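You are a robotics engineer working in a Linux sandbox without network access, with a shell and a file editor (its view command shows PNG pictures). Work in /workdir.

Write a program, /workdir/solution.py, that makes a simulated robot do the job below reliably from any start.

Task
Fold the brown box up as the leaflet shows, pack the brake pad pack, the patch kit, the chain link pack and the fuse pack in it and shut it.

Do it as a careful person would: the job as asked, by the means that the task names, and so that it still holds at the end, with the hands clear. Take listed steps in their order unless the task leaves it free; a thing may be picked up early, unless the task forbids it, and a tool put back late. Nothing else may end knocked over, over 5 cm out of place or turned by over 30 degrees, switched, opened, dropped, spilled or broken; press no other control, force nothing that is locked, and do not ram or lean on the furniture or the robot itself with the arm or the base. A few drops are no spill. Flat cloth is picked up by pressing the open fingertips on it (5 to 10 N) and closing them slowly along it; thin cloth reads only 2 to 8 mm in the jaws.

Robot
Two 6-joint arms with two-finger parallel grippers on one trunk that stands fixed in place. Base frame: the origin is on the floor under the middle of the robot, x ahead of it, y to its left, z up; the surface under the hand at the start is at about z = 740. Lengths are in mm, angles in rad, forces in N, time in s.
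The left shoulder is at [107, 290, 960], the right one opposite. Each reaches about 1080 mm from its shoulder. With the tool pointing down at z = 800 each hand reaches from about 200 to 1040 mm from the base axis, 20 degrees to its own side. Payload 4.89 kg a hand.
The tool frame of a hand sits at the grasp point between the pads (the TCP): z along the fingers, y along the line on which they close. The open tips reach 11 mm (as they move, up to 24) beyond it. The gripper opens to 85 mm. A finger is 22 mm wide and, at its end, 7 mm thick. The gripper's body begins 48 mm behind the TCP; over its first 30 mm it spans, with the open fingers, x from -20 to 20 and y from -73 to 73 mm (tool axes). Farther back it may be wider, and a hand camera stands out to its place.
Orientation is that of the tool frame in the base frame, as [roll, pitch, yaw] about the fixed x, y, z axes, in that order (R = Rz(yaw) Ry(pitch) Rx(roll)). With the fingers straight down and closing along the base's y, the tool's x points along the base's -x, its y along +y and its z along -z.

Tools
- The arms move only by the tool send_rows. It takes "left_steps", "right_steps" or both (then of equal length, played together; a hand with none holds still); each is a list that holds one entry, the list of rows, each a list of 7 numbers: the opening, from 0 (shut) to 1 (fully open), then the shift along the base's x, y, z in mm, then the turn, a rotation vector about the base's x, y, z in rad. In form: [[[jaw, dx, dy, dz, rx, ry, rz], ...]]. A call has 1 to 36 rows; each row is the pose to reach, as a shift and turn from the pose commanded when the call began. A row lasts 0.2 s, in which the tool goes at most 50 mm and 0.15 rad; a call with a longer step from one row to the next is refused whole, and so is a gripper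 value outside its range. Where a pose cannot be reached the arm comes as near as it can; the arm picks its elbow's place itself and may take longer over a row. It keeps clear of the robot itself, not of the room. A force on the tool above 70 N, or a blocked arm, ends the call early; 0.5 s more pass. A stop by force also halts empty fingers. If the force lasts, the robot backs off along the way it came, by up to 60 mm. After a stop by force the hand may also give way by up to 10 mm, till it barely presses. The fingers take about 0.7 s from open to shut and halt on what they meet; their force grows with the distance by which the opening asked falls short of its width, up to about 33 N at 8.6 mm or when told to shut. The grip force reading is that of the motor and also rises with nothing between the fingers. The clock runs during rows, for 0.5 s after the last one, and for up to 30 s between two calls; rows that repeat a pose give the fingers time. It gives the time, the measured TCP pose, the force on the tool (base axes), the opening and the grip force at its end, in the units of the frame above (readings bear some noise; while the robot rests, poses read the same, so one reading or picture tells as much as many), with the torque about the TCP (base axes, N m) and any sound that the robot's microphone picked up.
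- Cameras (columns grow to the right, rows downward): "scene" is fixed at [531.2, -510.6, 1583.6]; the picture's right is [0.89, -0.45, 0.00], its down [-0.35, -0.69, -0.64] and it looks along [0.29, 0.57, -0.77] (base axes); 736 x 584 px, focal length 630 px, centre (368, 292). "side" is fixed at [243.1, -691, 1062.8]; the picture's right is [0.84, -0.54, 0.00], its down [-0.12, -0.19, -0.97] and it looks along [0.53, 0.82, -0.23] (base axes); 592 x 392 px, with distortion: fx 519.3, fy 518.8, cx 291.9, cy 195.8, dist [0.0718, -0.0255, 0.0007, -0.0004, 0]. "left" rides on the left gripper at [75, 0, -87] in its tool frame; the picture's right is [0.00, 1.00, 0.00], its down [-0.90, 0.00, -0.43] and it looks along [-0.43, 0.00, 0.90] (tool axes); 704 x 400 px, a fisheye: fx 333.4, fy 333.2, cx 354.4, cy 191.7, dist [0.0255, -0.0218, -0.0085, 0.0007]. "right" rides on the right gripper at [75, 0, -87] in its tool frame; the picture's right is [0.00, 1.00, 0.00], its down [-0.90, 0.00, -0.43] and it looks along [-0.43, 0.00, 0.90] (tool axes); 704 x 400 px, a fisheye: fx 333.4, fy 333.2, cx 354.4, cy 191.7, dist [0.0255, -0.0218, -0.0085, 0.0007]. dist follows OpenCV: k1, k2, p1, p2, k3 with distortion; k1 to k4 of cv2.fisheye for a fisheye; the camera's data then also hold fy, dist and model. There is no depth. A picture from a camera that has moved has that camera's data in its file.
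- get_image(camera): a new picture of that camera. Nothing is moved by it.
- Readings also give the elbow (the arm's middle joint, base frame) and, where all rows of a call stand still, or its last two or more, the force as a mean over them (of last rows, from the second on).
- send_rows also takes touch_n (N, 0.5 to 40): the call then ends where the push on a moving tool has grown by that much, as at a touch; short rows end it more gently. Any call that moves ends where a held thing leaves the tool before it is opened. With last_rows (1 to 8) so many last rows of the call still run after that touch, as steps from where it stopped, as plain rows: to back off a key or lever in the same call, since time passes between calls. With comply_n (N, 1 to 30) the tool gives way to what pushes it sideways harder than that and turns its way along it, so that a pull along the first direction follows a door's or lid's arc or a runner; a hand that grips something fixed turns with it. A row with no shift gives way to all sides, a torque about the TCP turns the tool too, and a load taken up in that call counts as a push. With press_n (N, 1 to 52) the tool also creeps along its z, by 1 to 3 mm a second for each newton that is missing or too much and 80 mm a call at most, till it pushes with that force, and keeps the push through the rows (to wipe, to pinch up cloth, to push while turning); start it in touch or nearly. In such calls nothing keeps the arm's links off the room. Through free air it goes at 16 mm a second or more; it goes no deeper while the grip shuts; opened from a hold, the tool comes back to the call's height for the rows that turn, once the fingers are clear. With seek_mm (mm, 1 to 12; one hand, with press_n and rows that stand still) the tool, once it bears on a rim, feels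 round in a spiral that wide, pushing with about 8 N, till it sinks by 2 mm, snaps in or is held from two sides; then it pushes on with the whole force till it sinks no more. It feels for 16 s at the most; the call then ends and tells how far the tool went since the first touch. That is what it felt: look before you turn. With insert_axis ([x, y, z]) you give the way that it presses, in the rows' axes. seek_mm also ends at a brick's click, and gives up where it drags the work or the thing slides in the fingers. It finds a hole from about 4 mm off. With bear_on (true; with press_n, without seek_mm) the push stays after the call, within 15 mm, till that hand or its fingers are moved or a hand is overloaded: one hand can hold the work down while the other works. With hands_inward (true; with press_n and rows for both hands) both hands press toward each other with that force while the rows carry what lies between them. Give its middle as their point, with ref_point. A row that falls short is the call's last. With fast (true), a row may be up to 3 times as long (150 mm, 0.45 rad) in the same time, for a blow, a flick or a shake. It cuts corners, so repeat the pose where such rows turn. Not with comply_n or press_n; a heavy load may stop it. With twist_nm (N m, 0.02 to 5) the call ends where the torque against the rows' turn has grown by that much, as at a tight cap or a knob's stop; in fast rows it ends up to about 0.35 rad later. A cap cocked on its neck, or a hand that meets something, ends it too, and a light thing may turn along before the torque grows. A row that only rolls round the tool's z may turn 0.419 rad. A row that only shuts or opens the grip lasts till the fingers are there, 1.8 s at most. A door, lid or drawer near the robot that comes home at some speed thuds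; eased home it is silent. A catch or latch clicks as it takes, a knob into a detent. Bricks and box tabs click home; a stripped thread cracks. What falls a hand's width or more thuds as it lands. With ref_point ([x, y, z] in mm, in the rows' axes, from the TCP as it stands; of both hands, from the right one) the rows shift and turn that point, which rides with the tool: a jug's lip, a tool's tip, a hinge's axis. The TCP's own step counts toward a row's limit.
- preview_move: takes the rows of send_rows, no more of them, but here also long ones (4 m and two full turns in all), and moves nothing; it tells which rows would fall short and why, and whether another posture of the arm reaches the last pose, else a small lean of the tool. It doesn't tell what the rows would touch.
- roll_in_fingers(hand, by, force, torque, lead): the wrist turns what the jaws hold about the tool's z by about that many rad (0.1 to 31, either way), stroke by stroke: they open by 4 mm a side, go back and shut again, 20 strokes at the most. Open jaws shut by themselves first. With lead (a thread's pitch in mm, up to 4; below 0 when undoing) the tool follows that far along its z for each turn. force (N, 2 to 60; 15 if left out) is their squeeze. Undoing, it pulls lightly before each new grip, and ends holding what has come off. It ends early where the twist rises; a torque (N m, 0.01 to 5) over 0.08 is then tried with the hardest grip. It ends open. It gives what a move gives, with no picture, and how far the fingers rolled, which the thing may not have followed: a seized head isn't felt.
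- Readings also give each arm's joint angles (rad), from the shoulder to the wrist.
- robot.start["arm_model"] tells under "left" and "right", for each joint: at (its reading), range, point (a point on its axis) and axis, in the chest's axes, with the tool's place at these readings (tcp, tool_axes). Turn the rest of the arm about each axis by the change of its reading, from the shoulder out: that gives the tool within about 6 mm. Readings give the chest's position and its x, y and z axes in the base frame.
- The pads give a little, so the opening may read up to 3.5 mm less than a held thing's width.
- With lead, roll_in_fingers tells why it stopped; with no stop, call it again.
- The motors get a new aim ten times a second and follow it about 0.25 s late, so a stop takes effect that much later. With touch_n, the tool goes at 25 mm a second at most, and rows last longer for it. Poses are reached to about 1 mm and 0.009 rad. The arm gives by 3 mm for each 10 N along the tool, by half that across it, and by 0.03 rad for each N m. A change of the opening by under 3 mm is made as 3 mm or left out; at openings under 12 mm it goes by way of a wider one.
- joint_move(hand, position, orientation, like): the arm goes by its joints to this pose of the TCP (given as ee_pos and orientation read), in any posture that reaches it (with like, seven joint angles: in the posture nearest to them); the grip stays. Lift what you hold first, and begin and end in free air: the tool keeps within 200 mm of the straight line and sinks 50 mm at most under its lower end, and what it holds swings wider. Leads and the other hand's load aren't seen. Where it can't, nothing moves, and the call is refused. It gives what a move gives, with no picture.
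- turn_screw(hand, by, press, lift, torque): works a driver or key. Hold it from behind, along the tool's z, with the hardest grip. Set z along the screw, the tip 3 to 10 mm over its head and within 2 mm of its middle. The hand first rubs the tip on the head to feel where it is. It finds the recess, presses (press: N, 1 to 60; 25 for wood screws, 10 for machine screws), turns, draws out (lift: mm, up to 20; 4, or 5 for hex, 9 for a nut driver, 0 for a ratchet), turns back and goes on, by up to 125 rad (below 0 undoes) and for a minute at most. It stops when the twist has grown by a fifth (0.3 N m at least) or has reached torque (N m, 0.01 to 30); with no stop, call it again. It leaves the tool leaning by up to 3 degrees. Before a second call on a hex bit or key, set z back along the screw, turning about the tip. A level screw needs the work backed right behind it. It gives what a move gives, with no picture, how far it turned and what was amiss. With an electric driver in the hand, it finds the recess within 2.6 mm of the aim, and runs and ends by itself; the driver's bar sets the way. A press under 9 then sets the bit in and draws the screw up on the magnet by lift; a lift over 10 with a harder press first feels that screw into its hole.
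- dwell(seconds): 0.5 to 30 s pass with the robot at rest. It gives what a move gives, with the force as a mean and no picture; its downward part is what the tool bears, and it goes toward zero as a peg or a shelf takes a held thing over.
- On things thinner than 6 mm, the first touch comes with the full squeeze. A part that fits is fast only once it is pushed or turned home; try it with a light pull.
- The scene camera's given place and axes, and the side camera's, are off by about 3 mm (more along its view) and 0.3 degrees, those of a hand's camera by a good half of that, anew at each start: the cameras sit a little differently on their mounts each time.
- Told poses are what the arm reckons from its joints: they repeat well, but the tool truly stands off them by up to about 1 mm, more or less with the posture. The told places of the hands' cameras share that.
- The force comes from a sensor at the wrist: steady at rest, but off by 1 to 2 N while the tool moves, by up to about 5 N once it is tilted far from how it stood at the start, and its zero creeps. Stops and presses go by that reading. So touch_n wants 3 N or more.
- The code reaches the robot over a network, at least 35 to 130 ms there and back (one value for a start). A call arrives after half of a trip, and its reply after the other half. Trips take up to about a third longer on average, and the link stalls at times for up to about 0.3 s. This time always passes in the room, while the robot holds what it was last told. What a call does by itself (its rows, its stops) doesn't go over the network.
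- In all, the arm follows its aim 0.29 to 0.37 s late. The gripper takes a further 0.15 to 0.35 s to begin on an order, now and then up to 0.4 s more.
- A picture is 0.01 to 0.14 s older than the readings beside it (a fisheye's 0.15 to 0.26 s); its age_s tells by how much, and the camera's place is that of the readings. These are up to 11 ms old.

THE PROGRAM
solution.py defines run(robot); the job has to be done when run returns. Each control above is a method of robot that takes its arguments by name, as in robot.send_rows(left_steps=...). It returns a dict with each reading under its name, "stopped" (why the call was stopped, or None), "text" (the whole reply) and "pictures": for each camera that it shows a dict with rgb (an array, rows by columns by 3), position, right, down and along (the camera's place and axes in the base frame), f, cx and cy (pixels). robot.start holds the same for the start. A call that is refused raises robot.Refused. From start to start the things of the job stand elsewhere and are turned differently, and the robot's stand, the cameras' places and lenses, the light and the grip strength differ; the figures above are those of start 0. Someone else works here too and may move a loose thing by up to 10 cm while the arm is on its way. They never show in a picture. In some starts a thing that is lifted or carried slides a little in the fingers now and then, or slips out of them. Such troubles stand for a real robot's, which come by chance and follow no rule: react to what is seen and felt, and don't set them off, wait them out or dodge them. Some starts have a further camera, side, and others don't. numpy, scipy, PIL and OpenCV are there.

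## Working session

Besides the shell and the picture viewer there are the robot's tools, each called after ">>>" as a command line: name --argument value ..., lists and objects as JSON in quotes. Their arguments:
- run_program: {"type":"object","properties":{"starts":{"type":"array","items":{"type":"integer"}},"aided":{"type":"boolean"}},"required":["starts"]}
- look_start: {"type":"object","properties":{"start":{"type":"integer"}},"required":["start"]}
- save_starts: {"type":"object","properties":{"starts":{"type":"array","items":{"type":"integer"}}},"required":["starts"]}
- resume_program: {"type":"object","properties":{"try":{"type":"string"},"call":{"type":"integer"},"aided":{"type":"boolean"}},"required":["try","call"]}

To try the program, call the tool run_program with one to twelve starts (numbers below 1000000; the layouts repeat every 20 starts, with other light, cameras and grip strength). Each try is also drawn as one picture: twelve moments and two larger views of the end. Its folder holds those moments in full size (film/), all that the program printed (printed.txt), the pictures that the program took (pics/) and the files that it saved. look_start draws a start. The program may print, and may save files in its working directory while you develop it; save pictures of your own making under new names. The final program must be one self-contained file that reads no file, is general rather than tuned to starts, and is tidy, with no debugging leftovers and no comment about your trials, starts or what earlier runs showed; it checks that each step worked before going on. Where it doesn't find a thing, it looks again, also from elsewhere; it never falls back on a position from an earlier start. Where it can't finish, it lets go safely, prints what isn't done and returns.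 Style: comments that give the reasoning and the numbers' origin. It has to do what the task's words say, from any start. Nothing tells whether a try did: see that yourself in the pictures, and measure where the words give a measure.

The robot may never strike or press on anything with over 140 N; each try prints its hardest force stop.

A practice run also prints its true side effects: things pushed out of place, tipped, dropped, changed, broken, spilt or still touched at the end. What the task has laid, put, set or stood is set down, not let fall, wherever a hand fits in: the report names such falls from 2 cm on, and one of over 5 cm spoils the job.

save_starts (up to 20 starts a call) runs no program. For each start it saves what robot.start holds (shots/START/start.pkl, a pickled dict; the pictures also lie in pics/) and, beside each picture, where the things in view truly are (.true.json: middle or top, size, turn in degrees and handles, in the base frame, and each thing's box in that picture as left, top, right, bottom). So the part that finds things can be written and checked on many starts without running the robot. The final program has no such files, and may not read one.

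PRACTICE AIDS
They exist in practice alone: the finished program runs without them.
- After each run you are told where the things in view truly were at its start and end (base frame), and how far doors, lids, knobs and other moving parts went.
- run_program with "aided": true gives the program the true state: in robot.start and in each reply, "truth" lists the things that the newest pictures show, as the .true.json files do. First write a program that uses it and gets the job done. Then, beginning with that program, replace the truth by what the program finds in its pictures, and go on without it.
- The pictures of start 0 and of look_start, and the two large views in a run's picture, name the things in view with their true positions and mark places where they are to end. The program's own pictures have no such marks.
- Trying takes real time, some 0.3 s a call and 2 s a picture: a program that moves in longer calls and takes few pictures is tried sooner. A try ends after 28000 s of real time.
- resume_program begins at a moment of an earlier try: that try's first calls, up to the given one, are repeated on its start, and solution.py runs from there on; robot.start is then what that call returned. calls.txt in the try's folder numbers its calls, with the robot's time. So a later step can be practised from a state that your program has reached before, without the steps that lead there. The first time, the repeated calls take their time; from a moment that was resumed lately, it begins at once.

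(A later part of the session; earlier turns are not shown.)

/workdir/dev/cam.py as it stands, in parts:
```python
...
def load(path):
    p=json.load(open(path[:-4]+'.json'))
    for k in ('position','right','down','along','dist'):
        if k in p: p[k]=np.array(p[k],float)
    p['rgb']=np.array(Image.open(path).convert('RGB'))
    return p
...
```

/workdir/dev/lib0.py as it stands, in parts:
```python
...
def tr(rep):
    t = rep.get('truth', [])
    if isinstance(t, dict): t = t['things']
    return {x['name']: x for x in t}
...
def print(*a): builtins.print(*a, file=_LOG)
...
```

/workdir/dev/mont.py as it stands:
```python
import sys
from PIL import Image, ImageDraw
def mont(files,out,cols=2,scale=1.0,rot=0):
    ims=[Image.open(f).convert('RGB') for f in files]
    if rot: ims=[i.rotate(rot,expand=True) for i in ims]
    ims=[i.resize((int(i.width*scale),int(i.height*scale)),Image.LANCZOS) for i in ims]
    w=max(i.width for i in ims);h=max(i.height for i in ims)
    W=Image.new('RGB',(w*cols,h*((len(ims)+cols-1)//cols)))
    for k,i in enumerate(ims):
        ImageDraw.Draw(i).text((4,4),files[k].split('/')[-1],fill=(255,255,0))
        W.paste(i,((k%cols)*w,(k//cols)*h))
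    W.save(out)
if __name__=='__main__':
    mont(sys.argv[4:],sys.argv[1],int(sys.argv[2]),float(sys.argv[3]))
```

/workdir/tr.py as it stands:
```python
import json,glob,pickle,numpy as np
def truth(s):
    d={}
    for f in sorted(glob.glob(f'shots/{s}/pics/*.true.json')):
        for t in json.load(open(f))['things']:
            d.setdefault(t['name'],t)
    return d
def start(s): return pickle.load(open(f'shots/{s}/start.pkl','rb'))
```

>>> run_program --starts '[4]' --aided true

```text
start 4: the program ran to its end; ended at 265 s after 94 calls; force stops 0; side effects: spares box is still touched; picture: runs/011_start4/film.png
truly, at the start (base frame, mm): brown box middle [545.0, 73.0, 741.0], turned -171.0 degrees; brake pad pack middle [493.0, 322.0, 750.0], turned 130.0 degrees; brown box inside top [545.0, 71.0, 743.0], turned -171.0 degrees; patch kit middle [657.0, 532.0, 750.0], turned -102.0 degrees; chain link pack middle [714.0, 300.0, 749.0], turned -15.0 degrees; fuse pack middle [586.0, 395.0, 749.0], turned -88.0 degrees; brown box back wall middle [563.0, -37.0, 741.0], turned to -0.0 degrees (shut 90.0, open 0.0); brown box left back ear middle [682.0, -17.0, 741.0], turned to 0.0 degrees (shut 90.0, open 0.0); brown box right back ear middle [443.0, -56.0, 741.0], turned to 0.0 degrees (shut 90.0, open 0.0); brown box left side middle [664.0, 92.0, 741.0], turned to 0.0 degrees (shut 90.0, open 0.0); brown box inner wall middle [518.0, 237.0, 741.0], turned to -0.0 degrees (shut 90.0, open 0.0); brown box right side middle [425.0, 53.0, 741.0], turned to 0.0 degrees (shut 90.0, open 0.0); brown box lid middle [580.0, -142.0, 741.0], turned to 0.0 degrees (shut 90.0, open 0.0); brown box wall top middle [522.0, 210.0, 741.0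], turned to -0.0 degrees (shut 90.0, open 0.0); brown box front wall middle [527.0, 182.0, 741.0], turned to -0.0 degrees (shut 90.0, open 0.0); brown box left lid wing middle [690.0, -127.0, 741.0], turned to 0.0 degrees (shut 90.0, open 0.0)
truly, at the end (base frame, mm): brown box middle [550.0, 73.0, 741.0], turned -170.0 degrees; brake pad pack middle [493.0, 322.0, 750.0], turned 129.0 degrees; brown box inside top [550.0, 72.0, 743.0], turned -170.0 degrees; patch kit middle [657.0, 532.0, 750.0], turned -102.0 degrees; chain link pack middle [714.0, 300.0, 749.0], turned -15.0 degrees; fuse pack middle [586.0, 395.0, 749.0], turned -88.0 degrees; brown box back wall middle [569.0, -36.0, 742.0], turned to 0.4 degrees (shut 90.0, open 0.0); brown box left back ear middle [633.0, 3.0, 767.0], turned to 89.6 degrees (shut 90.0, open 0.0); brown box right back ear middle [495.0, -21.0, 767.0], turned to 89.6 degrees (shut 90.0, open 0.0); brown box inner wall middle [534.0, 168.0, 798.0], turned to 75.1 degrees (shut 90.0, open 0.0); brown box left side middle [646.0, 90.0, 766.0], turned to 88.4 degrees (shut 90.0, open 0.0); brown box right side middle [454.0, 57.0, 766.0], turned to 87.6 degrees (shut 90.0, open 0.0); brown box wall top middle [530.0, 189.0, 784.0], turned to 26.5 degrees (shut 90.0, open 0.0); brown box front wall middle [533.0, 173.0, 761.0], turned to 52.2 degrees (shut 90.0, open 0.0); brown box right front ear middle [468.0, 144.0, 767.0], turned to 89.0 degrees (shut 90.0, open 0.0); brown box left front ear middle [603.0, 167.0, 767.0], turned to 89.1 degrees (shut 90.0, open 0.0)
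truly, parts that move: brown box back wall turns from 90 (shut) to 0 (open) degrees: -0 at the start, -0.8 to 0.4 on the way, 0.4 at the end; brown box left back ear turns from 90 (shut) to 0 (open) degrees: 0 at the start, -44.1 to 151.4 on the way, 89.6 at the end; brown box right back ear turns from 90 (shut) to 0 (open) degrees: 0 at the start, -37.9 to 152 on the way, 89.6 at the end; brown box left side turns from 90 (shut) to 0 (open) degrees: 0 at the start, 0 to 150.7 on the way, 88.4 at the end; brown box inner wall turns from 90 (shut) to 0 (open) degrees: -0 at the start, -0 to 133.6 on the way, 75.1 at the end; brown box right side turns from 90 (shut) to 0 (open) degrees: 0 at the start, 0 to 149.1 on the way, 87.6 at the end; brown box lid turns from 90 (shut) to 0 (open) degrees: 0 at the start, -0.3 to 0.2 on the way, -0.1 at the end; brown box wall top turns from 90 (shut) to 0 (open) degrees: -0 at the start, -1.8 to 57.1 on the way, 26.5 at the end
```

```bash
cd /workdir; ./lg | tail -n +14
```

```text
rest l [137.1   9.6 130. ] w0.0 F [-0.3  0.1  0.4] Sn=87 Sf=88 Enf=-17 Eff=-20 Enb=-17 Efb=-20 |548 73 741 y10 t0
hold l [ -0.2 150.2   2.3] w85.7 F [-3.6  2.4 17.6] Sn=87 Sf=88 Enf=-17 Eff=-20 Enb=-17 Efb=-20 |548 73 742 y10 t0
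ear held r [-84.4 -50.9  17.8] w26.9 F [-1.2 -1.2 -0.2] Sn=90 Sf=88 Enf=-17 Eff=-20 Enb=152 |548 73 742 y10 t0
ear rest r [-66.8 -50.2 129.6] w72.7 F [ 0.  -0.4  0.4] Sn=87 Sf=88 Enf=-17 Eff=-20 Enb=90 Efb=-20 |548 73 742 y10 t0
ear held r [ 84.7 -50.6  18.6] w27.1 F [ 1.4 -1.9  0. ] Sf=90 Enf=-17 Eff=-20 Enb=90 Efb=151 BW=-1 |548 73 742 y10 t0
ear rest r [ 65.6 -50.3 130.3] w72.0 F [-0.3  0.1 -0.2] Sn=87 Sf=88 Enf=-17 Eff=-20 Enb=90 Efb=90 |548 73 742 y10 t0
hold r [  -0.3 -189.9    2. ] w85.7 F [-4.4 -0.8 15.7] Enb=90 Efb=90 |548 73 742 y10 t0
ear held l [-85.   50.3  17.8] w26.9 F [-0.9 -0.   0.2] Sn=89 Enf=152 Enb=90 Efb=90 |548 73 742 y10 t0
ear rest l [-66.7  50.4 129.9] w72.5 F [-0.2  0.  -0.1] Sn=88 Enf=90 Enb=90 Efb=90 |548 73 742 y10 t0
ear held l [84.8 50.2 18.1] w26.9 F [ 2.2  0.3 -0.4] Sf=91 Eff=152 Enb=90 Efb=90 |548 73 742 y10 t0
ear rest l [ 66.4  49.5 130.2] w72.0 F [-0.4 -0.1 -0.5] Sf=88 Eff=90 Enb=90 Efb=90 |548 73 741 y10 t0
hold r [  1.2 -44.4   1.5] w85.7 F [-8.1 -4.6 38.1] Sn=88 Sf=88 Enf=90 Eff=90 Enb=90 Efb=90 |548 73 741 y10 t0
edge l [ -0.3 200.4  -0.2] w0.0 F [-0.9  0.9  1.3] Sn=88 Sf=88 Enf=90 Eff=90 Enb=90 Efb=90 |548 73 741 y10 t0
lifted l [  0.8 167.1  45.5] w0.0 F [-2.5  8.4 14.2] Sn=88 Sf=88 Enf=90 Eff=90 Enb=90 Efb=90 WT=7 IW=66 |549 72 741 y10 t0
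released l [  1.4 205.1   7.5] w0.0 F [ 0.4 -0.3  0.5] Sn=88 Sf=88 Enf=90 Eff=90 Enb=90 Efb=90 IW=35 |549 72 741 y10 t0
f held l [  0.8 127.   25.8] w0.0 F [-0.1  3.6  1.9] Sn=88 Sf=88 Enf=90 Eff=90 Enb=90 Efb=90 FW=4 WT=10 IW=130 |549 72 741 y10 t0
f rest l [  0.9 162.1 129.7] w0.0 F [-0.2 -0.3  0.1] Sn=88 Sf=88 Enf=90 Eff=90 Enb=90 Efb=90 FW=1 WT=1 IW=75 |549 72 741 y10 t0
grip l [  1.1 142.9  24.6] w3.1 F [-0.4 -3.2  1. ] Sn=88 Sf=88 Enf=90 Eff=90 Enb=90 Efb=90 FW=1 WT=2 IW=86 |549 73 741 y10 t0
haul l [  0.9 133.9  51.4] w2.9 F [ 0.1  0.6 -3.9] Sn=88 Sf=88 Enf=90 Eff=90 Enb=90 Efb=90 FW=30 WT=2 IW=62 |549 73 741 y10 t0
haul l [  0.9 112.6  71.3] w2.9 F [-0.3  2.4 -3.8] Sn=88 Sf=88 Enf=90 Eff=90 Enb=90 Efb=90 FW=59 IW=39 |550 73 741 y10 t0
haul l [ 0.8 83.6 78.7] w2.9 F [-2.4  3.9 -3.9] Sn=88 Sf=88 Enf=90 Eff=90 Enb=90 Efb=90 FW=89 WT=-2 IW=13 |550 73 741 y10 t0
haul held l [ 1.1 81.2 78.6] w3.1 F [ 0.8  8.5 -2.6] Sn=87 Sf=88 Enf=92 Eff=91 Enb=90 Efb=90 FW=91 IW=12 |550 73 741 y10 t0
haul back l [  0.8 107.1  73.8] w3.1 F [ 0.8 -0.  -0.4] Sn=87 Sf=88 Enf=90 Eff=90 Enb=90 Efb=90 FW=66 WT=-1 IW=33 |550 73 741 y10 t0
haul rest l [  0.4 106.5 149.9] w60.0 F [-0.5 -0.3  0.2] Sn=87 Sf=88 Enf=90 Eff=90 Enb=90 Efb=90 FW=51 IW=36 |550 73 741 y10 t0
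r0 l [  0.5 164.1  52.6] w39.1 F [ 0.1 -0.1  0.5] Sn=87 Sf=88 Enf=90 Eff=90 Enb=90 Efb=90 FW=51 IW=36 |550 73 741 y10 t0
r1 l [  1.6 134.4  52.5] w39.1 F [0.9 1.3 1.1] Sn=87 Sf=88 Enf=90 Eff=90 Enb=90 Efb=90 FW=56 IW=48 |550 73 741 y10 t0
r1 l [  1.2 114.2  52.1] w39.1 F [1.3 1.4 2.4] Sn=87 Sf=88 Enf=90 Eff=90 Enb=90 Efb=90 FW=69 WT=3 IW=66 |550 73 741 y10 t0
r1 l [ 1.2 99.7 52. ] w39.1 F [2.4 1.1 3.4] Sn=87 Sf=88 Enf=90 Eff=90 Enb=90 Efb=90 FW=82 WT=4 IW=68 |550 73 741 y10 t0
r1 l [ 1.3 84.3 50.6] w39.1 F [0.3 1.5 2.3] Sn=87 Sf=88 Enf=90 Eff=90 Enb=90 Efb=90 FW=90 WT=5 IW=71 |550 73 741 y10 t0
r1 l [ 0.7 71.6 49.1] w39.1 F [-0.3  0.6  1.9] Sn=87 Sf=88 Enf=90 Eff=90 Enb=90 Efb=90 FW=90 WT=6 IW=78 |550 73 741 y10 t0
r2 l [ 1.2 70.5 41.4] w39.6 F [ 1.4 -0.   2.8] Sn=87 Sf=88 Enf=90 Eff=90 Enb=90 Efb=90 FW=90 WT=7 IW=94 |550 73 741 y10 t0
r2 l [ 1.1 70.  33.6] w37.7 F [0.2 2.7 4.8] Sn=87 Sf=88 Enf=90 Eff=90 Enb=90 Efb=90 FW=90 WT=8 IW=110 |550 73 741 y10 t0
STOP stopped in row 5 (left hand): the held thing left the tool; the commanded pose is now the measured one
r2 l [ 0.7 72.4 28.1] w31.9 F [1.  0.  3.1] Sn=87 Sf=88 Enf=90 Eff=90 Enb=90 Efb=90 FW=90 WT=9 IW=123 |550 73 741 y10 t0 stopped in row 5 (left hand): the held thing left the tool; the commanded pose is now the measured 
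r2 l [ 0.6 76.1 26. ] w24.0 F [0.4 0.7 6.7] Sn=88 Sf=88 Enf=90 Eff=90 Enb=90 Efb=90 FW=90 WT=12 IW=134 |550 73 741 y10 t0
r2 l [ 0.8 79.  24.7] w18.5 F [-0.6 -1.3  6.4] Sn=88 Sf=88 Enf=90 Eff=90 Enb=90 Efb=90 FW=90 WT=26 IW=131 |550 73 741 y10 t0
r2 l [ 0.7 82.  24. ] w12.7 F [ 1.4 -2.6  4.9] Sn=89 Sf=89 Enf=90 Eff=90 Enb=90 Efb=90 FW=91 WT=42 IW=127 |550 73 741 y10 t0
r held l [ 0.8 84.1 22.3] w9.1 F [2.5 2.8 3.2] Sn=89 Sf=89 Enf=90 Eff=90 Enb=90 Efb=90 FW=91 WT=57 IW=122 |550 73 741 y10 t0
r rest l [ -0.5  79.4 130. ] w30.0 F [-0.2 -0.3  0.4] Sn=88 Sf=88 Enf=89 Eff=89 Enb=90 Efb=90 FW=52 WT=26 IW=75 |550 73 741 y10 t0
Sn=88 Sf=88 Enf=89 Eff=89 Enb=90 Efb=90 FW=52 WT=26 IW=75 |550 73 741 y10 t0
```

```bash
cd /workdir && cat dev/lib0.py && cat dev/job.py && cat dev/e3.py
```

```text
import json, math, time
import numpy as np
import cv2
from scipy.spatial.transform import Rotation as Rot

def rpy2R(o): return Rot.from_euler('xyz', o).as_matrix()
def rv(v): return Rot.from_rotvec(v).as_matrix()
def logR(R): return Rot.from_matrix(R).as_rotvec()
def unit(v):
    v = np.asarray(v, float); return v / np.linalg.norm(v)
def frame(z, x):
    z = unit(z); x = np.asarray(x, float); x = unit(x - z * (x @ z))
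    return np.column_stack([x, np.cross(z, x), z])

class Rig:
    def __init__(s, robot):
        s.r = robot; s.last = robot.start
        s.p = {}; s.R = {}; s.jaw = {}
        for h in ('left', 'right'):
            s.sync(h); s.jaw[h] = min(1.0, s.last[h + '_opening'] / 85.0)
    def sync(s, h):
        s.p[h] = np.array(s.last[h + '_ee_pos'], float); s.R[h] = rpy2R(s.last[h + '_orientation'])
    def pos(s, h): return np.array(s.last[h + '_ee_pos'], float)
    def force(s, h): return np.array(s.last[h + '_force'], float)
    def dens(s, h, way, step, turn):
        out = []; p, R, j = s.p[h], s.R[h], s.jaw[h]
        for w in way:
            q = p if w[0] is None else np.asarray(w[0], float)
            Q = R if w[1] is None else w[1]
            j = j if len(w) < 3 or w[2] is None else w[2]
            d = logR(Q @ R.T)
            n = max(1, math.ceil(max(np.linalg.norm(q - p) / step, np.linalg.norm(d) / turn)))
            out += [(p + (q - p) * i / n, rv(d * i / n) @ R, j) for i in range(1, n + 1)]
            p, R = q, Q
        return out
    def go(s, left=None, right=None, step=40, turn=0.14, **kw):
        P = {h: s.dens(h, w, step, turn) for h, w in (('left', left), ('right', right)) if w}
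        n = max(len(v) for v in P.values())
        for v in P.values(): v += [v[-1]] * (n - len(v))
        for a in range(0, n, 36):
            args = {h + '_steps': [[[float(j)] + [float(x) for x in p - s.p[h]] + [float(x) for x in logR(R @ s.R[h].T)] for p, R, j in v[a:a + 36]]] for h, v in P.items()}
            s.last = s.r.send_rows(**args, **kw)
            for h, v in P.items():
                s.p[h], s.R[h], s.jaw[h] = v[a:a + 36][-1]
                if s.last['stopped'] or kw.get('press_n') or kw.get('comply_n'): s.sync(h)
            if s.last['stopped']:
                print('STOP', s.last['stopped']); break
        return s.last
    def pic(s, cam):
        r = s.r.get_image(camera=cam); s.rep = r
        return r['pictures'][cam]

Z = np.array([0, 0, 1.])
def ext(w):
    return 11 + math.sqrt(57.5 ** 2 - (37 - (85.4 - w) / 2) ** 2) - 44
class Box:
    def __init__(s, c, yaw):
        s.o = np.array([c[0], c[1], 740.]); s.yaw = yaw; s.R = rv([0, 0, yaw])
    def P(s, u, v, z): return s.o + s.R @ np.array([u, v, z], float)
    def D(s, u, v, z): return s.R @ np.array([u, v, z], float)
    def inv(s, p): return s.R.T @ (np.asarray(p, float) - s.o)
def tr(rep):
    t = rep.get('truth', [])
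    if isinstance(t, dict): t = t['things']
    return {x['name']: x for x in t}
def truebox(rep):
    T = tr(rep); b = T['brown box']; c = np.array(b['centre'][:2])
    yaw = math.radians(b['yaw'] + 180); yaw = (yaw + math.pi) % (2 * math.pi) - math.pi
    return Box(c, yaw)
def angs(rep):
    T = tr(rep)
    s = ' '.join('%s=%.0f' % (''.join(w[0] for w in n.split()[2:]) + n[-1], t['now']) for n, t in sorted(T.items()) if 'now' in t and 'brown' in n)
    if 'brown box' in T: s += ' box %s %s tilt %s' % (T['brown box']['centre'], T['brown box']['yaw'], T['brown box'].get('tilt'))
    return s
def tcp(tip, R, w=0): return np.asarray(tip, float) - R[:, 2] * ext(w)
import builtins
_LOG = open('log.txt', 'w', buffering=1)
def print(*a): builtins.print(*a, file=_LOG)
np.set_printoptions(suppress=True, linewidth=200)
def ang(rep, *keys):
    T = tr(rep)
    s = ' '.join('%s=%s' % (k, ('%.1f' % T['brown box ' + k]['now']) if 'brown box ' + k in T else '?') for k in keys)
    if 'brown box' in T: s += ' box %s %s t%s' % (T['brown box']['centre'], T['brown box']['yaw'], T['brown box'].get('tilt'))
    return s

def truebox(rep, old=None):
    T = tr(rep)
    if 'brown box' not in T: return old
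    b = T['brown box']; c = np.array(b['centre'][:2])
    yaw = math.radians(b['yaw'] + 180); yaw = (yaw + math.pi) % (2 * math.pi) - math.pi
    M = {'back wall': (0, -86.5), 'front wall': (0, 86.5), 'left side': (96.5, 0), 'right side': (-96.5, 0)}
    A = [(0, 0)]; Bp = [c]
    for k, m in M.items():
        if 'brown box ' + k in T: A.append(m); Bp.append(T['brown box ' + k]['pivot'][:2])
    A = np.array(A, float); Bp = np.array(Bp, float)
    if len(A) >= 3:
        a = A - A.mean(0); q = Bp - Bp.mean(0)
        y2 = math.atan2((a[:, 0] * q[:, 1] - a[:, 1] * q[:, 0]).sum(), (a * q).sum())
        yaw = float(np.clip(y2, yaw - 0.008, yaw + 0.008))
    R = rv([0, 0, yaw])[:2, :2]
    return Box((Bp - A @ R.T).mean(0), yaw)
SH = {'right side': 'Sn', 'left side': 'Sf', 'right front ear': 'Enf', 'left front ear': 'Eff', 'right back ear': 'Enb', 'left back ear': 'Efb', 'front wall': 'FW', 'wall top': 'WT', 'inner wall': 'IW', 'back wall': 'BW', 'lid': 'LID', 'lid flap': 'FL', 'right lid wing': 'Wn', 'left lid wing': 'Wf'}
def allang(rep):
    T = tr(rep)
    s = ' '.join('%s=%.0f' % (v, T['brown box ' + k]['now']) for k, v in SH.items() if 'brown box ' + k in T and abs(T['brown box ' + k]['now']) > 0.7)
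    if 'brown box' in T: s += ' |%d %d %d y%d t%s' % (*T['brown box']['centre'], (T['brown box']['yaw'] + 360) % 360 - 180, T['brown box'].get('tilt'))
    return s
OTHER = {'left': 'right', 'right': 'left'}
class Job(Rig):
    def __init__(s, robot):
        Rig.__init__(s, robot); s.B = truebox(robot.start)
    def upd(s): s.B = truebox(s.last, s.B)
    def tip(s, h):
        return s.B.inv(s.pos(h) + rpy2R(s.last[h + '_orientation'])[:, 2] * ext(min(85.4, max(0, s.last[h + '_opening']))))
    def log(s, tag, h):
        extra = [l for l in s.last['text'].split('\n') if not l.startswith(('t:', 'left', 'right', 'chest'))]
        print(tag, h[0], s.tip(h).round(1), 'w%.1f' % s.last[h + '_opening'], 'F', (s.B.R.T @ s.force(h)).round(1), allang(s.last), *[e[:150] for e in extra if 'force on the tool changed' not in e])
    def ori(s, cam, lean=(0, 0)):
        """cam: box-frame azimuth (deg) of tool x; lean: body leans toward (u, v) by degrees"""
        a = math.radians(cam); R = frame(-Z, [math.cos(a), math.sin(a), 0])
        return s.B.R @ rv(np.radians([-lean[1], lean[0], 0])) @ R
    def W(s, u, v, z, R, w=0):
        return (tcp(s.B.P(u, v, z), R, w), R, min(1, w / 85))
    def mv(s, h, way, **kw): return s.go(**{h: way}, **kw)
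    def up(s, h, z=130):
        s.mv(h, [(s.p[h] + Z * max(25, z - s.tip(h)[2] + 10), None)]); s.sync(h)
    def hold(s, h, u, v, cam=180, w=85, n=45, lean=(0, 0)):
        R = s.ori(cam, lean)
        s.mv(h, [s.W(u, v, 130, R, w), s.W(u, v, 8, R, w)])
        s.mv(h, [(None, None)] * 4, press_n=n, bear_on=True); s.log('hold', h)
    def flap(s, h, hinge, out, L, cam, deep=175, push=20):
        """friction lift + fold. hinge (u,v), out unit (u,v)"""
        R = s.ori(cam); hinge = np.array(hinge, float); out = np.array(out, float)
        def at(d, z): return s.W(*(hinge + out * (d + 11)), z, R)
        s.mv(h, [at(L + 8, 130), at(L + 8, 6)]); s.sync(h)
        s.mv(h, [at(L + 8, -4)], touch_n=3, step=2); s.log('table', h)
        z0 = s.tip(h)[2] + 0.2
        s.mv(h, [at(L + 8, z0), at(L - 20, z0)], touch_n=push, step=3); s.log('edge', h)
        s.mv(h, [(None, None)] * 2); s.log('edge2', h)
        d0 = (s.tip(h)[:2] - hinge) @ out - 11
        dc = (s.B.inv(s.p[h])[:2] - hinge) @ out - 11
        print('d0', round(d0, 1), 'dc', round(dc, 1))
        hinge = hinge + out * (d0 - L)
        sq = 6
        def arc(a):
            t = math.radians(a); return at((L - sq) * math.cos(t) - 1.5 * math.sin(t / 2), z0 + (L - sq) * math.sin(t))
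        s.mv(h, [arc(a) for a in (0, 0, 5, 10, 15, 20, 25, 30, 37, 44, 51, 58, 65, 72)], step=8); s.log('lifted', h)
        s.mv(h, [at(L * .3, L + 12), at(L + 5, L + 8), at(L + 5, 8)], step=15); s.log('released', h)
        r = 0.65 * L
        s.mv(h, [at(L * .83, 8), at(L * .5, .42 * L), at(0, r)] + [at(r * math.cos(t), 3 + r * math.sin(t)) for t in np.radians([110, 130, 150])], step=6); s.log('150', h)
        t = math.radians(deep)
        s.mv(h, [at(r * math.cos(t), 3 + 8 * math.sin(t)), (None, None)], step=4); s.log('flat', h)
        s.mv(h, [at(-r, r), at(0, r + 5), at(L * .6, r + 5), at(L * .6, 130)], step=12); s.log('rest', h)
    def ear(s, h, su, sv):
        R = s.ori(90 * sv)
        def at(a, b, w, z=18):
            # inner finger's pad face a mm inward of the side, finger's middle b mm beyond the ear's hinge
            return s.W(su * (96.5 - a + w / 2), sv * (83.3 + b), z, R, w)
        s.mv(h, [at(-20, 42, 60, 130), at(-20, 42, 60)]); s.log('ear0', h)
        s.mv(h, [at(10, 42, 60), at(25, 30, 60)], step=6); s.log('ear1', h)
        s.mv(h, [at(30, 10, 60), at(28, -10, 56), at(22, -22, 44)], step=6); s.log('ear2', h)
        s.mv(h, [at(12, -28, 24), at(8, -28, 14), at(3, -28, 3), at(1.5, -28, 0), (None, None), (None, None)], step=4); s.log('ear3', h)
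        s.mv(h, [at(12, -28, 24), at(12, -28, 24), at(12, -28, 24, 130)], step=20); s.log('ear4', h)
class Job2(Job):
    def W2(s, u, v, z, R, w, y=0, x=0):
        return (s.B.P(u, v, z) - R @ np.array([x, y, ext(w)]), R, min(1, w / 85))
    def wait(s, t): s.last = s.r.dwell(seconds=t)
    def lift(s, h, hinge, out, L, cam, top=72, sq=8):
        R = s.ori(cam); hinge = np.array(hinge, float); out = np.array(out, float)
        def at(d, z): return s.W(*(hinge + out * (d + 11)), z, R)
        s.mv(h, [at(L + 8, 130), at(L + 8, 6)]); s.sync(h)
        s.mv(h, [at(L + 8, -4)], touch_n=3, step=2)
        z0 = s.tip(h)[2] + 0.3
        s.mv(h, [at(L + 8, z0), at(L - 20, z0)], touch_n=12, step=3); s.log('edge', h)
        d0 = (s.tip(h)[:2] - hinge) @ out - 11
        hinge = hinge + out * (d0 - L)
        def arc(a):
            t = math.radians(a); return at((L - sq) * math.cos(t) - 1.5 * math.sin(t / 2), z0 + (L - sq * (1 - a / 200)) * math.sin(t))
        s.mv(h, [arc(a) for a in [0, 0] + list(np.arange(5, top + 1, 5))], step=8); s.log('lifted', h)
        s.wait(2)
        s.mv(h, [at(L * .3, L + 12), at(L + 5, L + 8), at(L + 5, 8)], step=15); s.log('released', h)
        return at
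    def over(s, h, at, L, deep):
        r = 0.82 * L
        def corner(a):
            t = math.radians(a); return at(r * math.cos(t) + 1.5 * math.sin(t), 1.5 + r * math.sin(t) - 1.5 * math.cos(t))
        s.mv(h, [at(L * .83, 8), at(L * .66, .3 * L), at(L * .42, .55 * L)] + [corner(a) for a in list(range(90, deep, 10)) + [deep]], step=6); s.log('deep', h)
        s.wait(6); s.log('held', h)
        s.mv(h, [corner(a) for a in (130, 110, 90, 70)] + [at(L * .6, L * .7), at(L * .6, 130)], step=12); s.log('rest', h)
    def ear(s, h, su, sv, gap=25):
        R = s.ori(90 * sv)
        def at(a, b, w, z=18):
            return s.W(su * (96.5 - a + w / 2), sv * (83.3 + b), z, R, w)
        s.mv(h, [at(-38, 42, 50, 130), at(-38, 42, 50)])
        s.mv(h, [at(10, 42, 50), at(25, 32, 50), at(34, 12, 50), at(34, -15, 50), at(32, -33, 44), at(gap, -33, gap + 1.5), (None, None), (None, None)], step=6)
        s.wait(6); s.log('ear held', h)
        s.mv(h, [at(a, -33, a + 1.5) for a in range(gap, 70, 5)] + [(None, None)] * 2 + [at(66, -33, 72), at(66, -33, 72, 130)], step=20); s.log('ear rest', h)
    def front(s, h):
        at = s.lift(h, (0, 142), (0, 1), 48, 90)
        s.mv(h, [at(40, 8), at(32, 15), at(20, 24), at(0, 26), at(-26, 26)], step=6); s.wait(4); s.log('f held', h)
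        s.mv(h, [at(10, 26), at(10, 130)], step=12); s.log('f rest', h)
    def haul(s, h):
        R = s.ori(180)
        s.mv(h, [s.W(0, 146, 130, R, 50), s.W(0, 146, 25, R, 50)])
        s.mv(h, [s.W(0, 144, 25, R, 0)] + [(None, None)] * 5); s.log('grip', h)
        def arc(a):
            t = math.radians(a); k = a / 9
            return s.W(0, 86.5 + 55.6 * math.cos(t) - 23.5 * math.sin(math.radians(k)), 1.5 + 55.6 * math.sin(t) + 23.5, s.ori(180, (0, -k)), 0)
        for a0 in (0, 30, 60):
            s.mv(h, [arc(a) for a in range(a0 + 5, a0 + 31, 5)]); s.log('haul', h)
        s.mv(h, [arc(94)]); s.wait(5); s.log('haul held', h)
        s.pic('right')
        s.mv(h, [arc(a) for a in (85, 75, 65)]); s.log('haul back', h)
        s.mv(h, [(None, None, 0.7)] * 4 + [(s.p[h] + 70 * Z, None)]); s.log('haul rest', h)
    def roll(s, h):
        R = s.ori(180, (0, 35)); w = 39
        def outer(v, z, R, w): return s.W2(0, v, z, R, w, w / 2)
        s.mv(h, [outer(180, 140, R, w), outer(180, 42, R, w)]); s.log('r0', h)
        for v, z in ((150, 42), (130, 41), (115, 40), (100, 39), (87, 38)):
            s.mv(h, [outer(v, z, R, w)], step=6); s.log('r1', h)
        s.pic('right')
        for phi, w, z in ((27, 39, 32), (18, 37, 27), (10, 32, 24), (4, 22, 22), (0, 14, 22), (0, 0, 22)):
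            s.mv(h, [outer(87 if w else 83.5, z, s.ori(180, (0, phi)), w), (None, None), (None, None)], step=6, turn=0.05); s.log('r2', h)
        s.pic('right')
        s.wait(3); s.log('r held', h)
        R = s.ori(180)
        s.mv(h, [outer(95, 26, R, 30), (None, None), (None, None), outer(95, 130, R, 30)], step=15); s.log('r rest', h)
def run(robot):
    g = Job2(robot)
    g.mv('right', [g.W(-150, -150, 200, g.ori(180))])
    g.hold('left', 75, 25)
    g.over('right', g.lift('right', (-96.5, 0), (-1, 0), 49, 180), 49, 158)
    g.mv('right', [g.W(-100, -220, 160, g.ori(180))])
    g.up('left'); g.upd()
    g.mv('left', [g.W(160, 100, 160, g.ori(180))])
    g.hold('right', -60, -35)
    g.over('left', g.lift('left', (96.5, 10), (1, 0), 49, 180), 49, 158)
    g.up('right'); g.upd()
    g.hold('left', 0, 150, cam=90, n=15)
    g.ear('right', -1, -1)
    g.ear('right', 1, -1)
    g.up('left'); g.upd()
    g.hold('right', 0, -190, n=15)
    g.pic('scene')
    g.ear('left', -1, 1)
    g.ear('left', 1, 1)
    g.up('right'); g.upd()
    g.mv('left', [g.W(0, 210, 160, g.ori(90))])
    g.hold('right', 0, -45, cam=-90)
    g.pic('scene'); g.pic('right')
    g.front('left')
    g.pic('scene'); g.pic('right')
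    g.upd()
    g.haul('left')
    g.roll('left')
    g.pic('scene'); g.pic('right'); print(allang(g.rep))
```

```bash
cd /workdir && ls . runs runs/011_start4 runs/011_start4/* | head -120 && cat runs/011_start4/calls.txt | tail -40 && ./lg 200 | tail -40
```

```text
runs/011_start4/calls.txt
runs/011_start4/film.png
runs/011_start4/log.txt
runs/011_start4/printed.txt
runs/011_start4/solution.py

.:
dev
lg
pics
runs
shots
solution.py
start0
tr.py
v

runs:
002_start0
003_start4
004_start4
005_start4
006_start4
007_start4
008_start4
009_start4
010_start4
011_start4

runs/011_start4:
calls.txt
film
film.png
log.txt
pics
printed.txt
solution.py

runs/011_start4/film:
00_0s.png
01_18s.png
02_36s.png
03_60s.png
04_78s.png
05_100s.png
06_120s.png
07_138s.png
08_167s.png
09_211s.png
10_239s.png
11_265s.png

runs/011_start4/pics:
000_left.json
000_left.png
000_right.json
000_right.png
000_scene.json
000_scene.png
000_side.json
000_side.png
062_scene.json
062_scene.png
079_scene.json
079_scene.png
080_right.json
080_right.png
092_scene.json
092_scene.png
093_right.json
093_right.png
102_right.json
102_right.png
112_right.json
112_right.png
120_right.json
120_right.png
123_scene.json
123_scene.png
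124_right.json
124_right.png
55 187.0 s get_image
56 188.9 s send_rows
57 190.7 s send_rows
58 192.7 s send_rows
59 196.7 s send_rows
60 199.2 s dwell
61 202.7 s send_rows
62 206.8 s send_rows
63 211.3 s dwell
64 214.7 s send_rows
65 214.7 s get_image
66 214.8 s get_image
67 218.5 s send_rows
68 220.4 s send_rows
69 222.4 s send_rows
70 224.3 s send_rows
71 226.2 s send_rows
72 227.1 s send_rows
73 232.7 s dwell
74 232.7 s get_image
75 234.2 s send_rows
76 236.7 s send_rows
77 239.2 s send_rows
78 241.1 s send_rows
79 242.7 s send_rows
80 244.0 s send_rows
81 245.3 s send_rows
82 246.8 s send_rows
83 246.8 s get_image
84 248.6 s send_rows
85 250.5 s send_rows
86 252.4 s send_rows
87 254.1 s send_rows
88 256.3 s send_rows
89 258.3 s send_rows
90 258.4 s get_image
91 261.9 s dwell
92 264.7 s send_rows
93 264.7 s get_image
94 264.8 s get_image
rest l [137.1   9.6 130. ] w0.0 F [-0.3  0.1  0.4] Sn=87 Sf=88 Enf=-17 Eff=-20 Enb=-17 Efb=-20 |548 73 741 y10 t0
hold l [ -0.2 150.2   2.3] w85.7 F [-3.6  2.4 17.6] Sn=87 Sf=88 Enf=-17 Eff=-20 Enb=-17 Efb=-20 |548 73 742 y10 t0
ear held r [-84.4 -50.9  17.8] w26.9 F [-1.2 -1.2 -0.2] Sn=90 Sf=88 Enf=-17 Eff=-20 Enb=152 |548 73 742 y10 t0
ear rest r [-66.8 -50.2 129.6] w72.7 F [ 0.  -0.4  0.4] Sn=87 Sf=88 Enf=-17 Eff=-20 Enb=90 Efb=-20 |548 73 742 y10 t0
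ear held r [ 84.7 -50.6  18.6] w27.1 F [ 1.4 -1.9  0. ] Sf=90 Enf=-17 Eff=-20 Enb=90 Efb=151 BW=-1 |548 73 742 y10 t0
ear rest r [ 65.6 -50.3 130.3] w72.0 F [-0.3  0.1 -0.2] Sn=87 Sf=88 Enf=-17 Eff=-20 Enb=90 Efb=90 |548 73 742 y10 t0
hold r [  -0.3 -189.9    2. ] w85.7 F [-4.4 -0.8 15.7] Enb=90 Efb=90 |548 73 742 y10 t0
ear held l [-85.   50.3  17.8] w26.9 F [-0.9 -0.   0.2] Sn=89 Enf=152 Enb=90 Efb=90 |548 73 742 y10 t0
ear rest l [-66.7  50.4 129.9] w72.5 F [-0.2  0.  -0.1] Sn=88 Enf=90 Enb=90 Efb=90 |548 73 742 y10 t0
ear held l [84.8 50.2 18.1] w26.9 F [ 2.2  0.3 -0.4] Sf=91 Eff=152 Enb=90 Efb=90 |548 73 742 y10 t0
ear rest l [ 66.4  49.5 130.2] w72.0 F [-0.4 -0.1 -0.5] Sf=88 Eff=90 Enb=90 Efb=90 |548 73 741 y10 t0
hold r [  1.2 -44.4   1.5] w85.7 F [-8.1 -4.6 38.1] Sn=88 Sf=88 Enf=90 Eff=90 Enb=90 Efb=90 |548 73 741 y10 t0
edge l [ -0.3 200.4  -0.2] w0.0 F [-0.9  0.9  1.3] Sn=88 Sf=88 Enf=90 Eff=90 Enb=90 Efb=90 |548 73 741 y10 t0
lifted l [  0.8 167.1  45.5] w0.0 F [-2.5  8.4 14.2] Sn=88 Sf=88 Enf=90 Eff=90 Enb=90 Efb=90 WT=7 IW=66 |549 72 741 y10 t0
released l [  1.4 205.1   7.5] w0.0 F [ 0.4 -0.3  0.5] Sn=88 Sf=88 Enf=90 Eff=90 Enb=90 Efb=90 IW=35 |549 72 741 y10 t0
f held l [  0.8 127.   25.8] w0.0 F [-0.1  3.6  1.9] Sn=88 Sf=88 Enf=90 Eff=90 Enb=90 Efb=90 FW=4 WT=10 IW=130 |549 72 741 y10 t0
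f rest l [  0.9 162.1 129.7] w0.0 F [-0.2 -0.3  0.1] Sn=88 Sf=88 Enf=90 Eff=90 Enb=90 Efb=90 FW=1 WT=1 IW=75 |549 72 741 y10 t0
grip l [  1.1 142.9  24.6] w3.1 F [-0.4 -3.2  1. ] Sn=88 Sf=88 Enf=90 Eff=90 Enb=90 Efb=90 FW=1 WT=2 IW=86 |549 73 741 y10 t0
haul l [  0.9 133.9  51.4] w2.9 F [ 0.1  0.6 -3.9] Sn=88 Sf=88 Enf=90 Eff=90 Enb=90 Efb=90 FW=30 WT=2 IW=62 |549 73 741 y10 t0
haul l [  0.9 112.6  71.3] w2.9 F [-0.3  2.4 -3.8] Sn=88 Sf=88 Enf=90 Eff=90 Enb=90 Efb=90 FW=59 IW=39 |550 73 741 y10 t0
haul l [ 0.8 83.6 78.7] w2.9 F [-2.4  3.9 -3.9] Sn=88 Sf=88 Enf=90 Eff=90 Enb=90 Efb=90 FW=89 WT=-2 IW=13 |550 73 741 y10 t0
haul held l [ 1.1 81.2 78.6] w3.1 F [ 0.8  8.5 -2.6] Sn=87 Sf=88 Enf=92 Eff=91 Enb=90 Efb=90 FW=91 IW=12 |550 73 741 y10 t0
haul back l [  0.8 107.1  73.8] w3.1 F [ 0.8 -0.  -0.4] Sn=87 Sf=88 Enf=90 Eff=90 Enb=90 Efb=90 FW=66 WT=-1 IW=33 |550 73 741 y10 t0
haul rest l [  0.4 106.5 149.9] w60.0 F [-0.5 -0.3  0.2] Sn=87 Sf=88 Enf=90 Eff=90 Enb=90 Efb=90 FW=51 IW=36 |550 73 741 y10 t0
r0 l [  0.5 164.1  52.6] w39.1 F [ 0.1 -0.1  0.5] Sn=87 Sf=88 Enf=90 Eff=90 Enb=90 Efb=90 FW=51 IW=36 |550 73 741 y10 t0
r1 l [  1.6 134.4  52.5] w39.1 F [0.9 1.3 1.1] Sn=87 Sf=88 Enf=90 Eff=90 Enb=90 Efb=90 FW=56 IW=48 |550 73 741 y10 t0
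r1 l [  1.2 114.2  52.1] w39.1 F [1.3 1.4 2.4] Sn=87 Sf=88 Enf=90 Eff=90 Enb=90 Efb=90 FW=69 WT=3 IW=66 |550 73 741 y10 t0
r1 l [ 1.2 99.7 52. ] w39.1 F [2.4 1.1 3.4] Sn=87 Sf=88 Enf=90 Eff=90 Enb=90 Efb=90 FW=82 WT=4 IW=68 |550 73 741 y10 t0
r1 l [ 1.3 84.3 50.6] w39.1 F [0.3 1.5 2.3] Sn=87 Sf=88 Enf=90 Eff=90 Enb=90 Efb=90 FW=90 WT=5 IW=71 |550 73 741 y10 t0
r1 l [ 0.7 71.6 49.1] w39.1 F [-0.3  0.6  1.9] Sn=87 Sf=88 Enf=90 Eff=90 Enb=90 Efb=90 FW=90 WT=6 IW=78 |550 73 741 y10 t0
r2 l [ 1.2 70.5 41.4] w39.6 F [ 1.4 -0.   2.8] Sn=87 Sf=88 Enf=90 Eff=90 Enb=90 Efb=90 FW=90 WT=7 IW=94 |550 73 741 y10 t0
r2 l [ 1.1 70.  33.6] w37.7 F [0.2 2.7 4.8] Sn=87 Sf=88 Enf=90 Eff=90 Enb=90 Efb=90 FW=90 WT=8 IW=110 |550 73 741 y10 t0
STOP stopped in row 5 (left hand): the held thing left the tool; the commanded pose is now the measured one
r2 l [ 0.7 72.4 28.1] w31.9 F [1.  0.  3.1] Sn=87 Sf=88 Enf=90 Eff=90 Enb=90 Efb=90 FW=90 WT=9 IW=123 |550 73 741 y10 t0 stopped in row 5 (left hand): the held thing left the tool; the commanded pose 
r2 l [ 0.6 76.1 26. ] w24.0 F [0.4 0.7 6.7] Sn=88 Sf=88 Enf=90 Eff=90 Enb=90 Efb=90 FW=90 WT=12 IW=134 |550 73 741 y10 t0
r2 l [ 0.8 79.  24.7] w18.5 F [-0.6 -1.3  6.4] Sn=88 Sf=88 Enf=90 Eff=90 Enb=90 Efb=90 FW=90 WT=26 IW=131 |550 73 741 y10 t0
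r2 l [ 0.7 82.  24. ] w12.7 F [ 1.4 -2.6  4.9] Sn=89 Sf=89 Enf=90 Eff=90 Enb=90 Efb=90 FW=91 WT=42 IW=127 |550 73 741 y10 t0
r held l [ 0.8 84.1 22.3] w9.1 F [2.5 2.8 3.2] Sn=89 Sf=89 Enf=90 Eff=90 Enb=90 Efb=90 FW=91 WT=57 IW=122 |550 73 741 y10 t0
r rest l [ -0.5  79.4 130. ] w30.0 F [-0.2 -0.3  0.4] Sn=88 Sf=88 Enf=89 Eff=89 Enb=90 Efb=90 FW=52 WT=26 IW=75 |550 73 741 y10 t0
Sn=88 Sf=88 Enf=89 Eff=89 Enb=90 Efb=90 FW=52 WT=26 IW=75 |550 73 741 y10 t0
```

```bash
cd /workdir && python3 dev/mont.py v/a.png 2 1 runs/011_start4/pics/102_right.png runs/011_start4/pics/112_right.png runs/011_start4/pics/120_right.png runs/011_start4/pics/124_right.png; python3 - <<'E'
import json
t=json.load(open('/workdir/shots/4/pics/000_scene.true.json')) if False else None
import tr
T=tr.truth(4)
for k,v in (T.items() if isinstance(T,dict) else [(x['name'],x) for x in T]):
    if 'wall' in k: print(k,v)
E
```

```text
brown box back wall {'name': 'brown box back wall', 'centre': [563.0, -37.0, 741.0], 'moves': 'turns', 'axis': [-0.99, -0.16, 0.0], 'pivot': [559.0, -13.0, 741.0], 'now': -0.0, 'shut_open': [90.0, 0.0], 'box': [29, 129, 87, 248]}
brown box inner wall {'name': 'brown box inner wall', 'centre': [518.0, 237.0, 741.0], 'handles': [[515.0, 253.0, 741.0]], 'moves': 'turns', 'axis': [0.99, 0.16, 0.0], 'pivot': [522.0, 213.0, 741.0], 'now': -0.0, 'shut_open': [90.0, 0.0], 'box': [138, 80, 225, 231]}
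brown box wall top {'name': 'brown box wall top', 'centre': [522.0, 210.0, 741.0], 'moves': 'turns', 'axis': [0.99, 0.16, 0.0], 'pivot': [523.0, 206.0, 741.0], 'now': -0.0, 'shut_open': [90.0, 0.0], 'box': [134, 88, 196, 231]}
brown box front wall {'name': 'brown box front wall', 'centre': [527.0, 182.0, 741.0], 'moves': 'turns', 'axis': [0.99, 0.16, 0.0], 'pivot': [531.0, 158.0, 741.0], 'now': -0.0, 'shut_open': [90.0, 0.0], 'box': [107, 84, 194, 238]}
```

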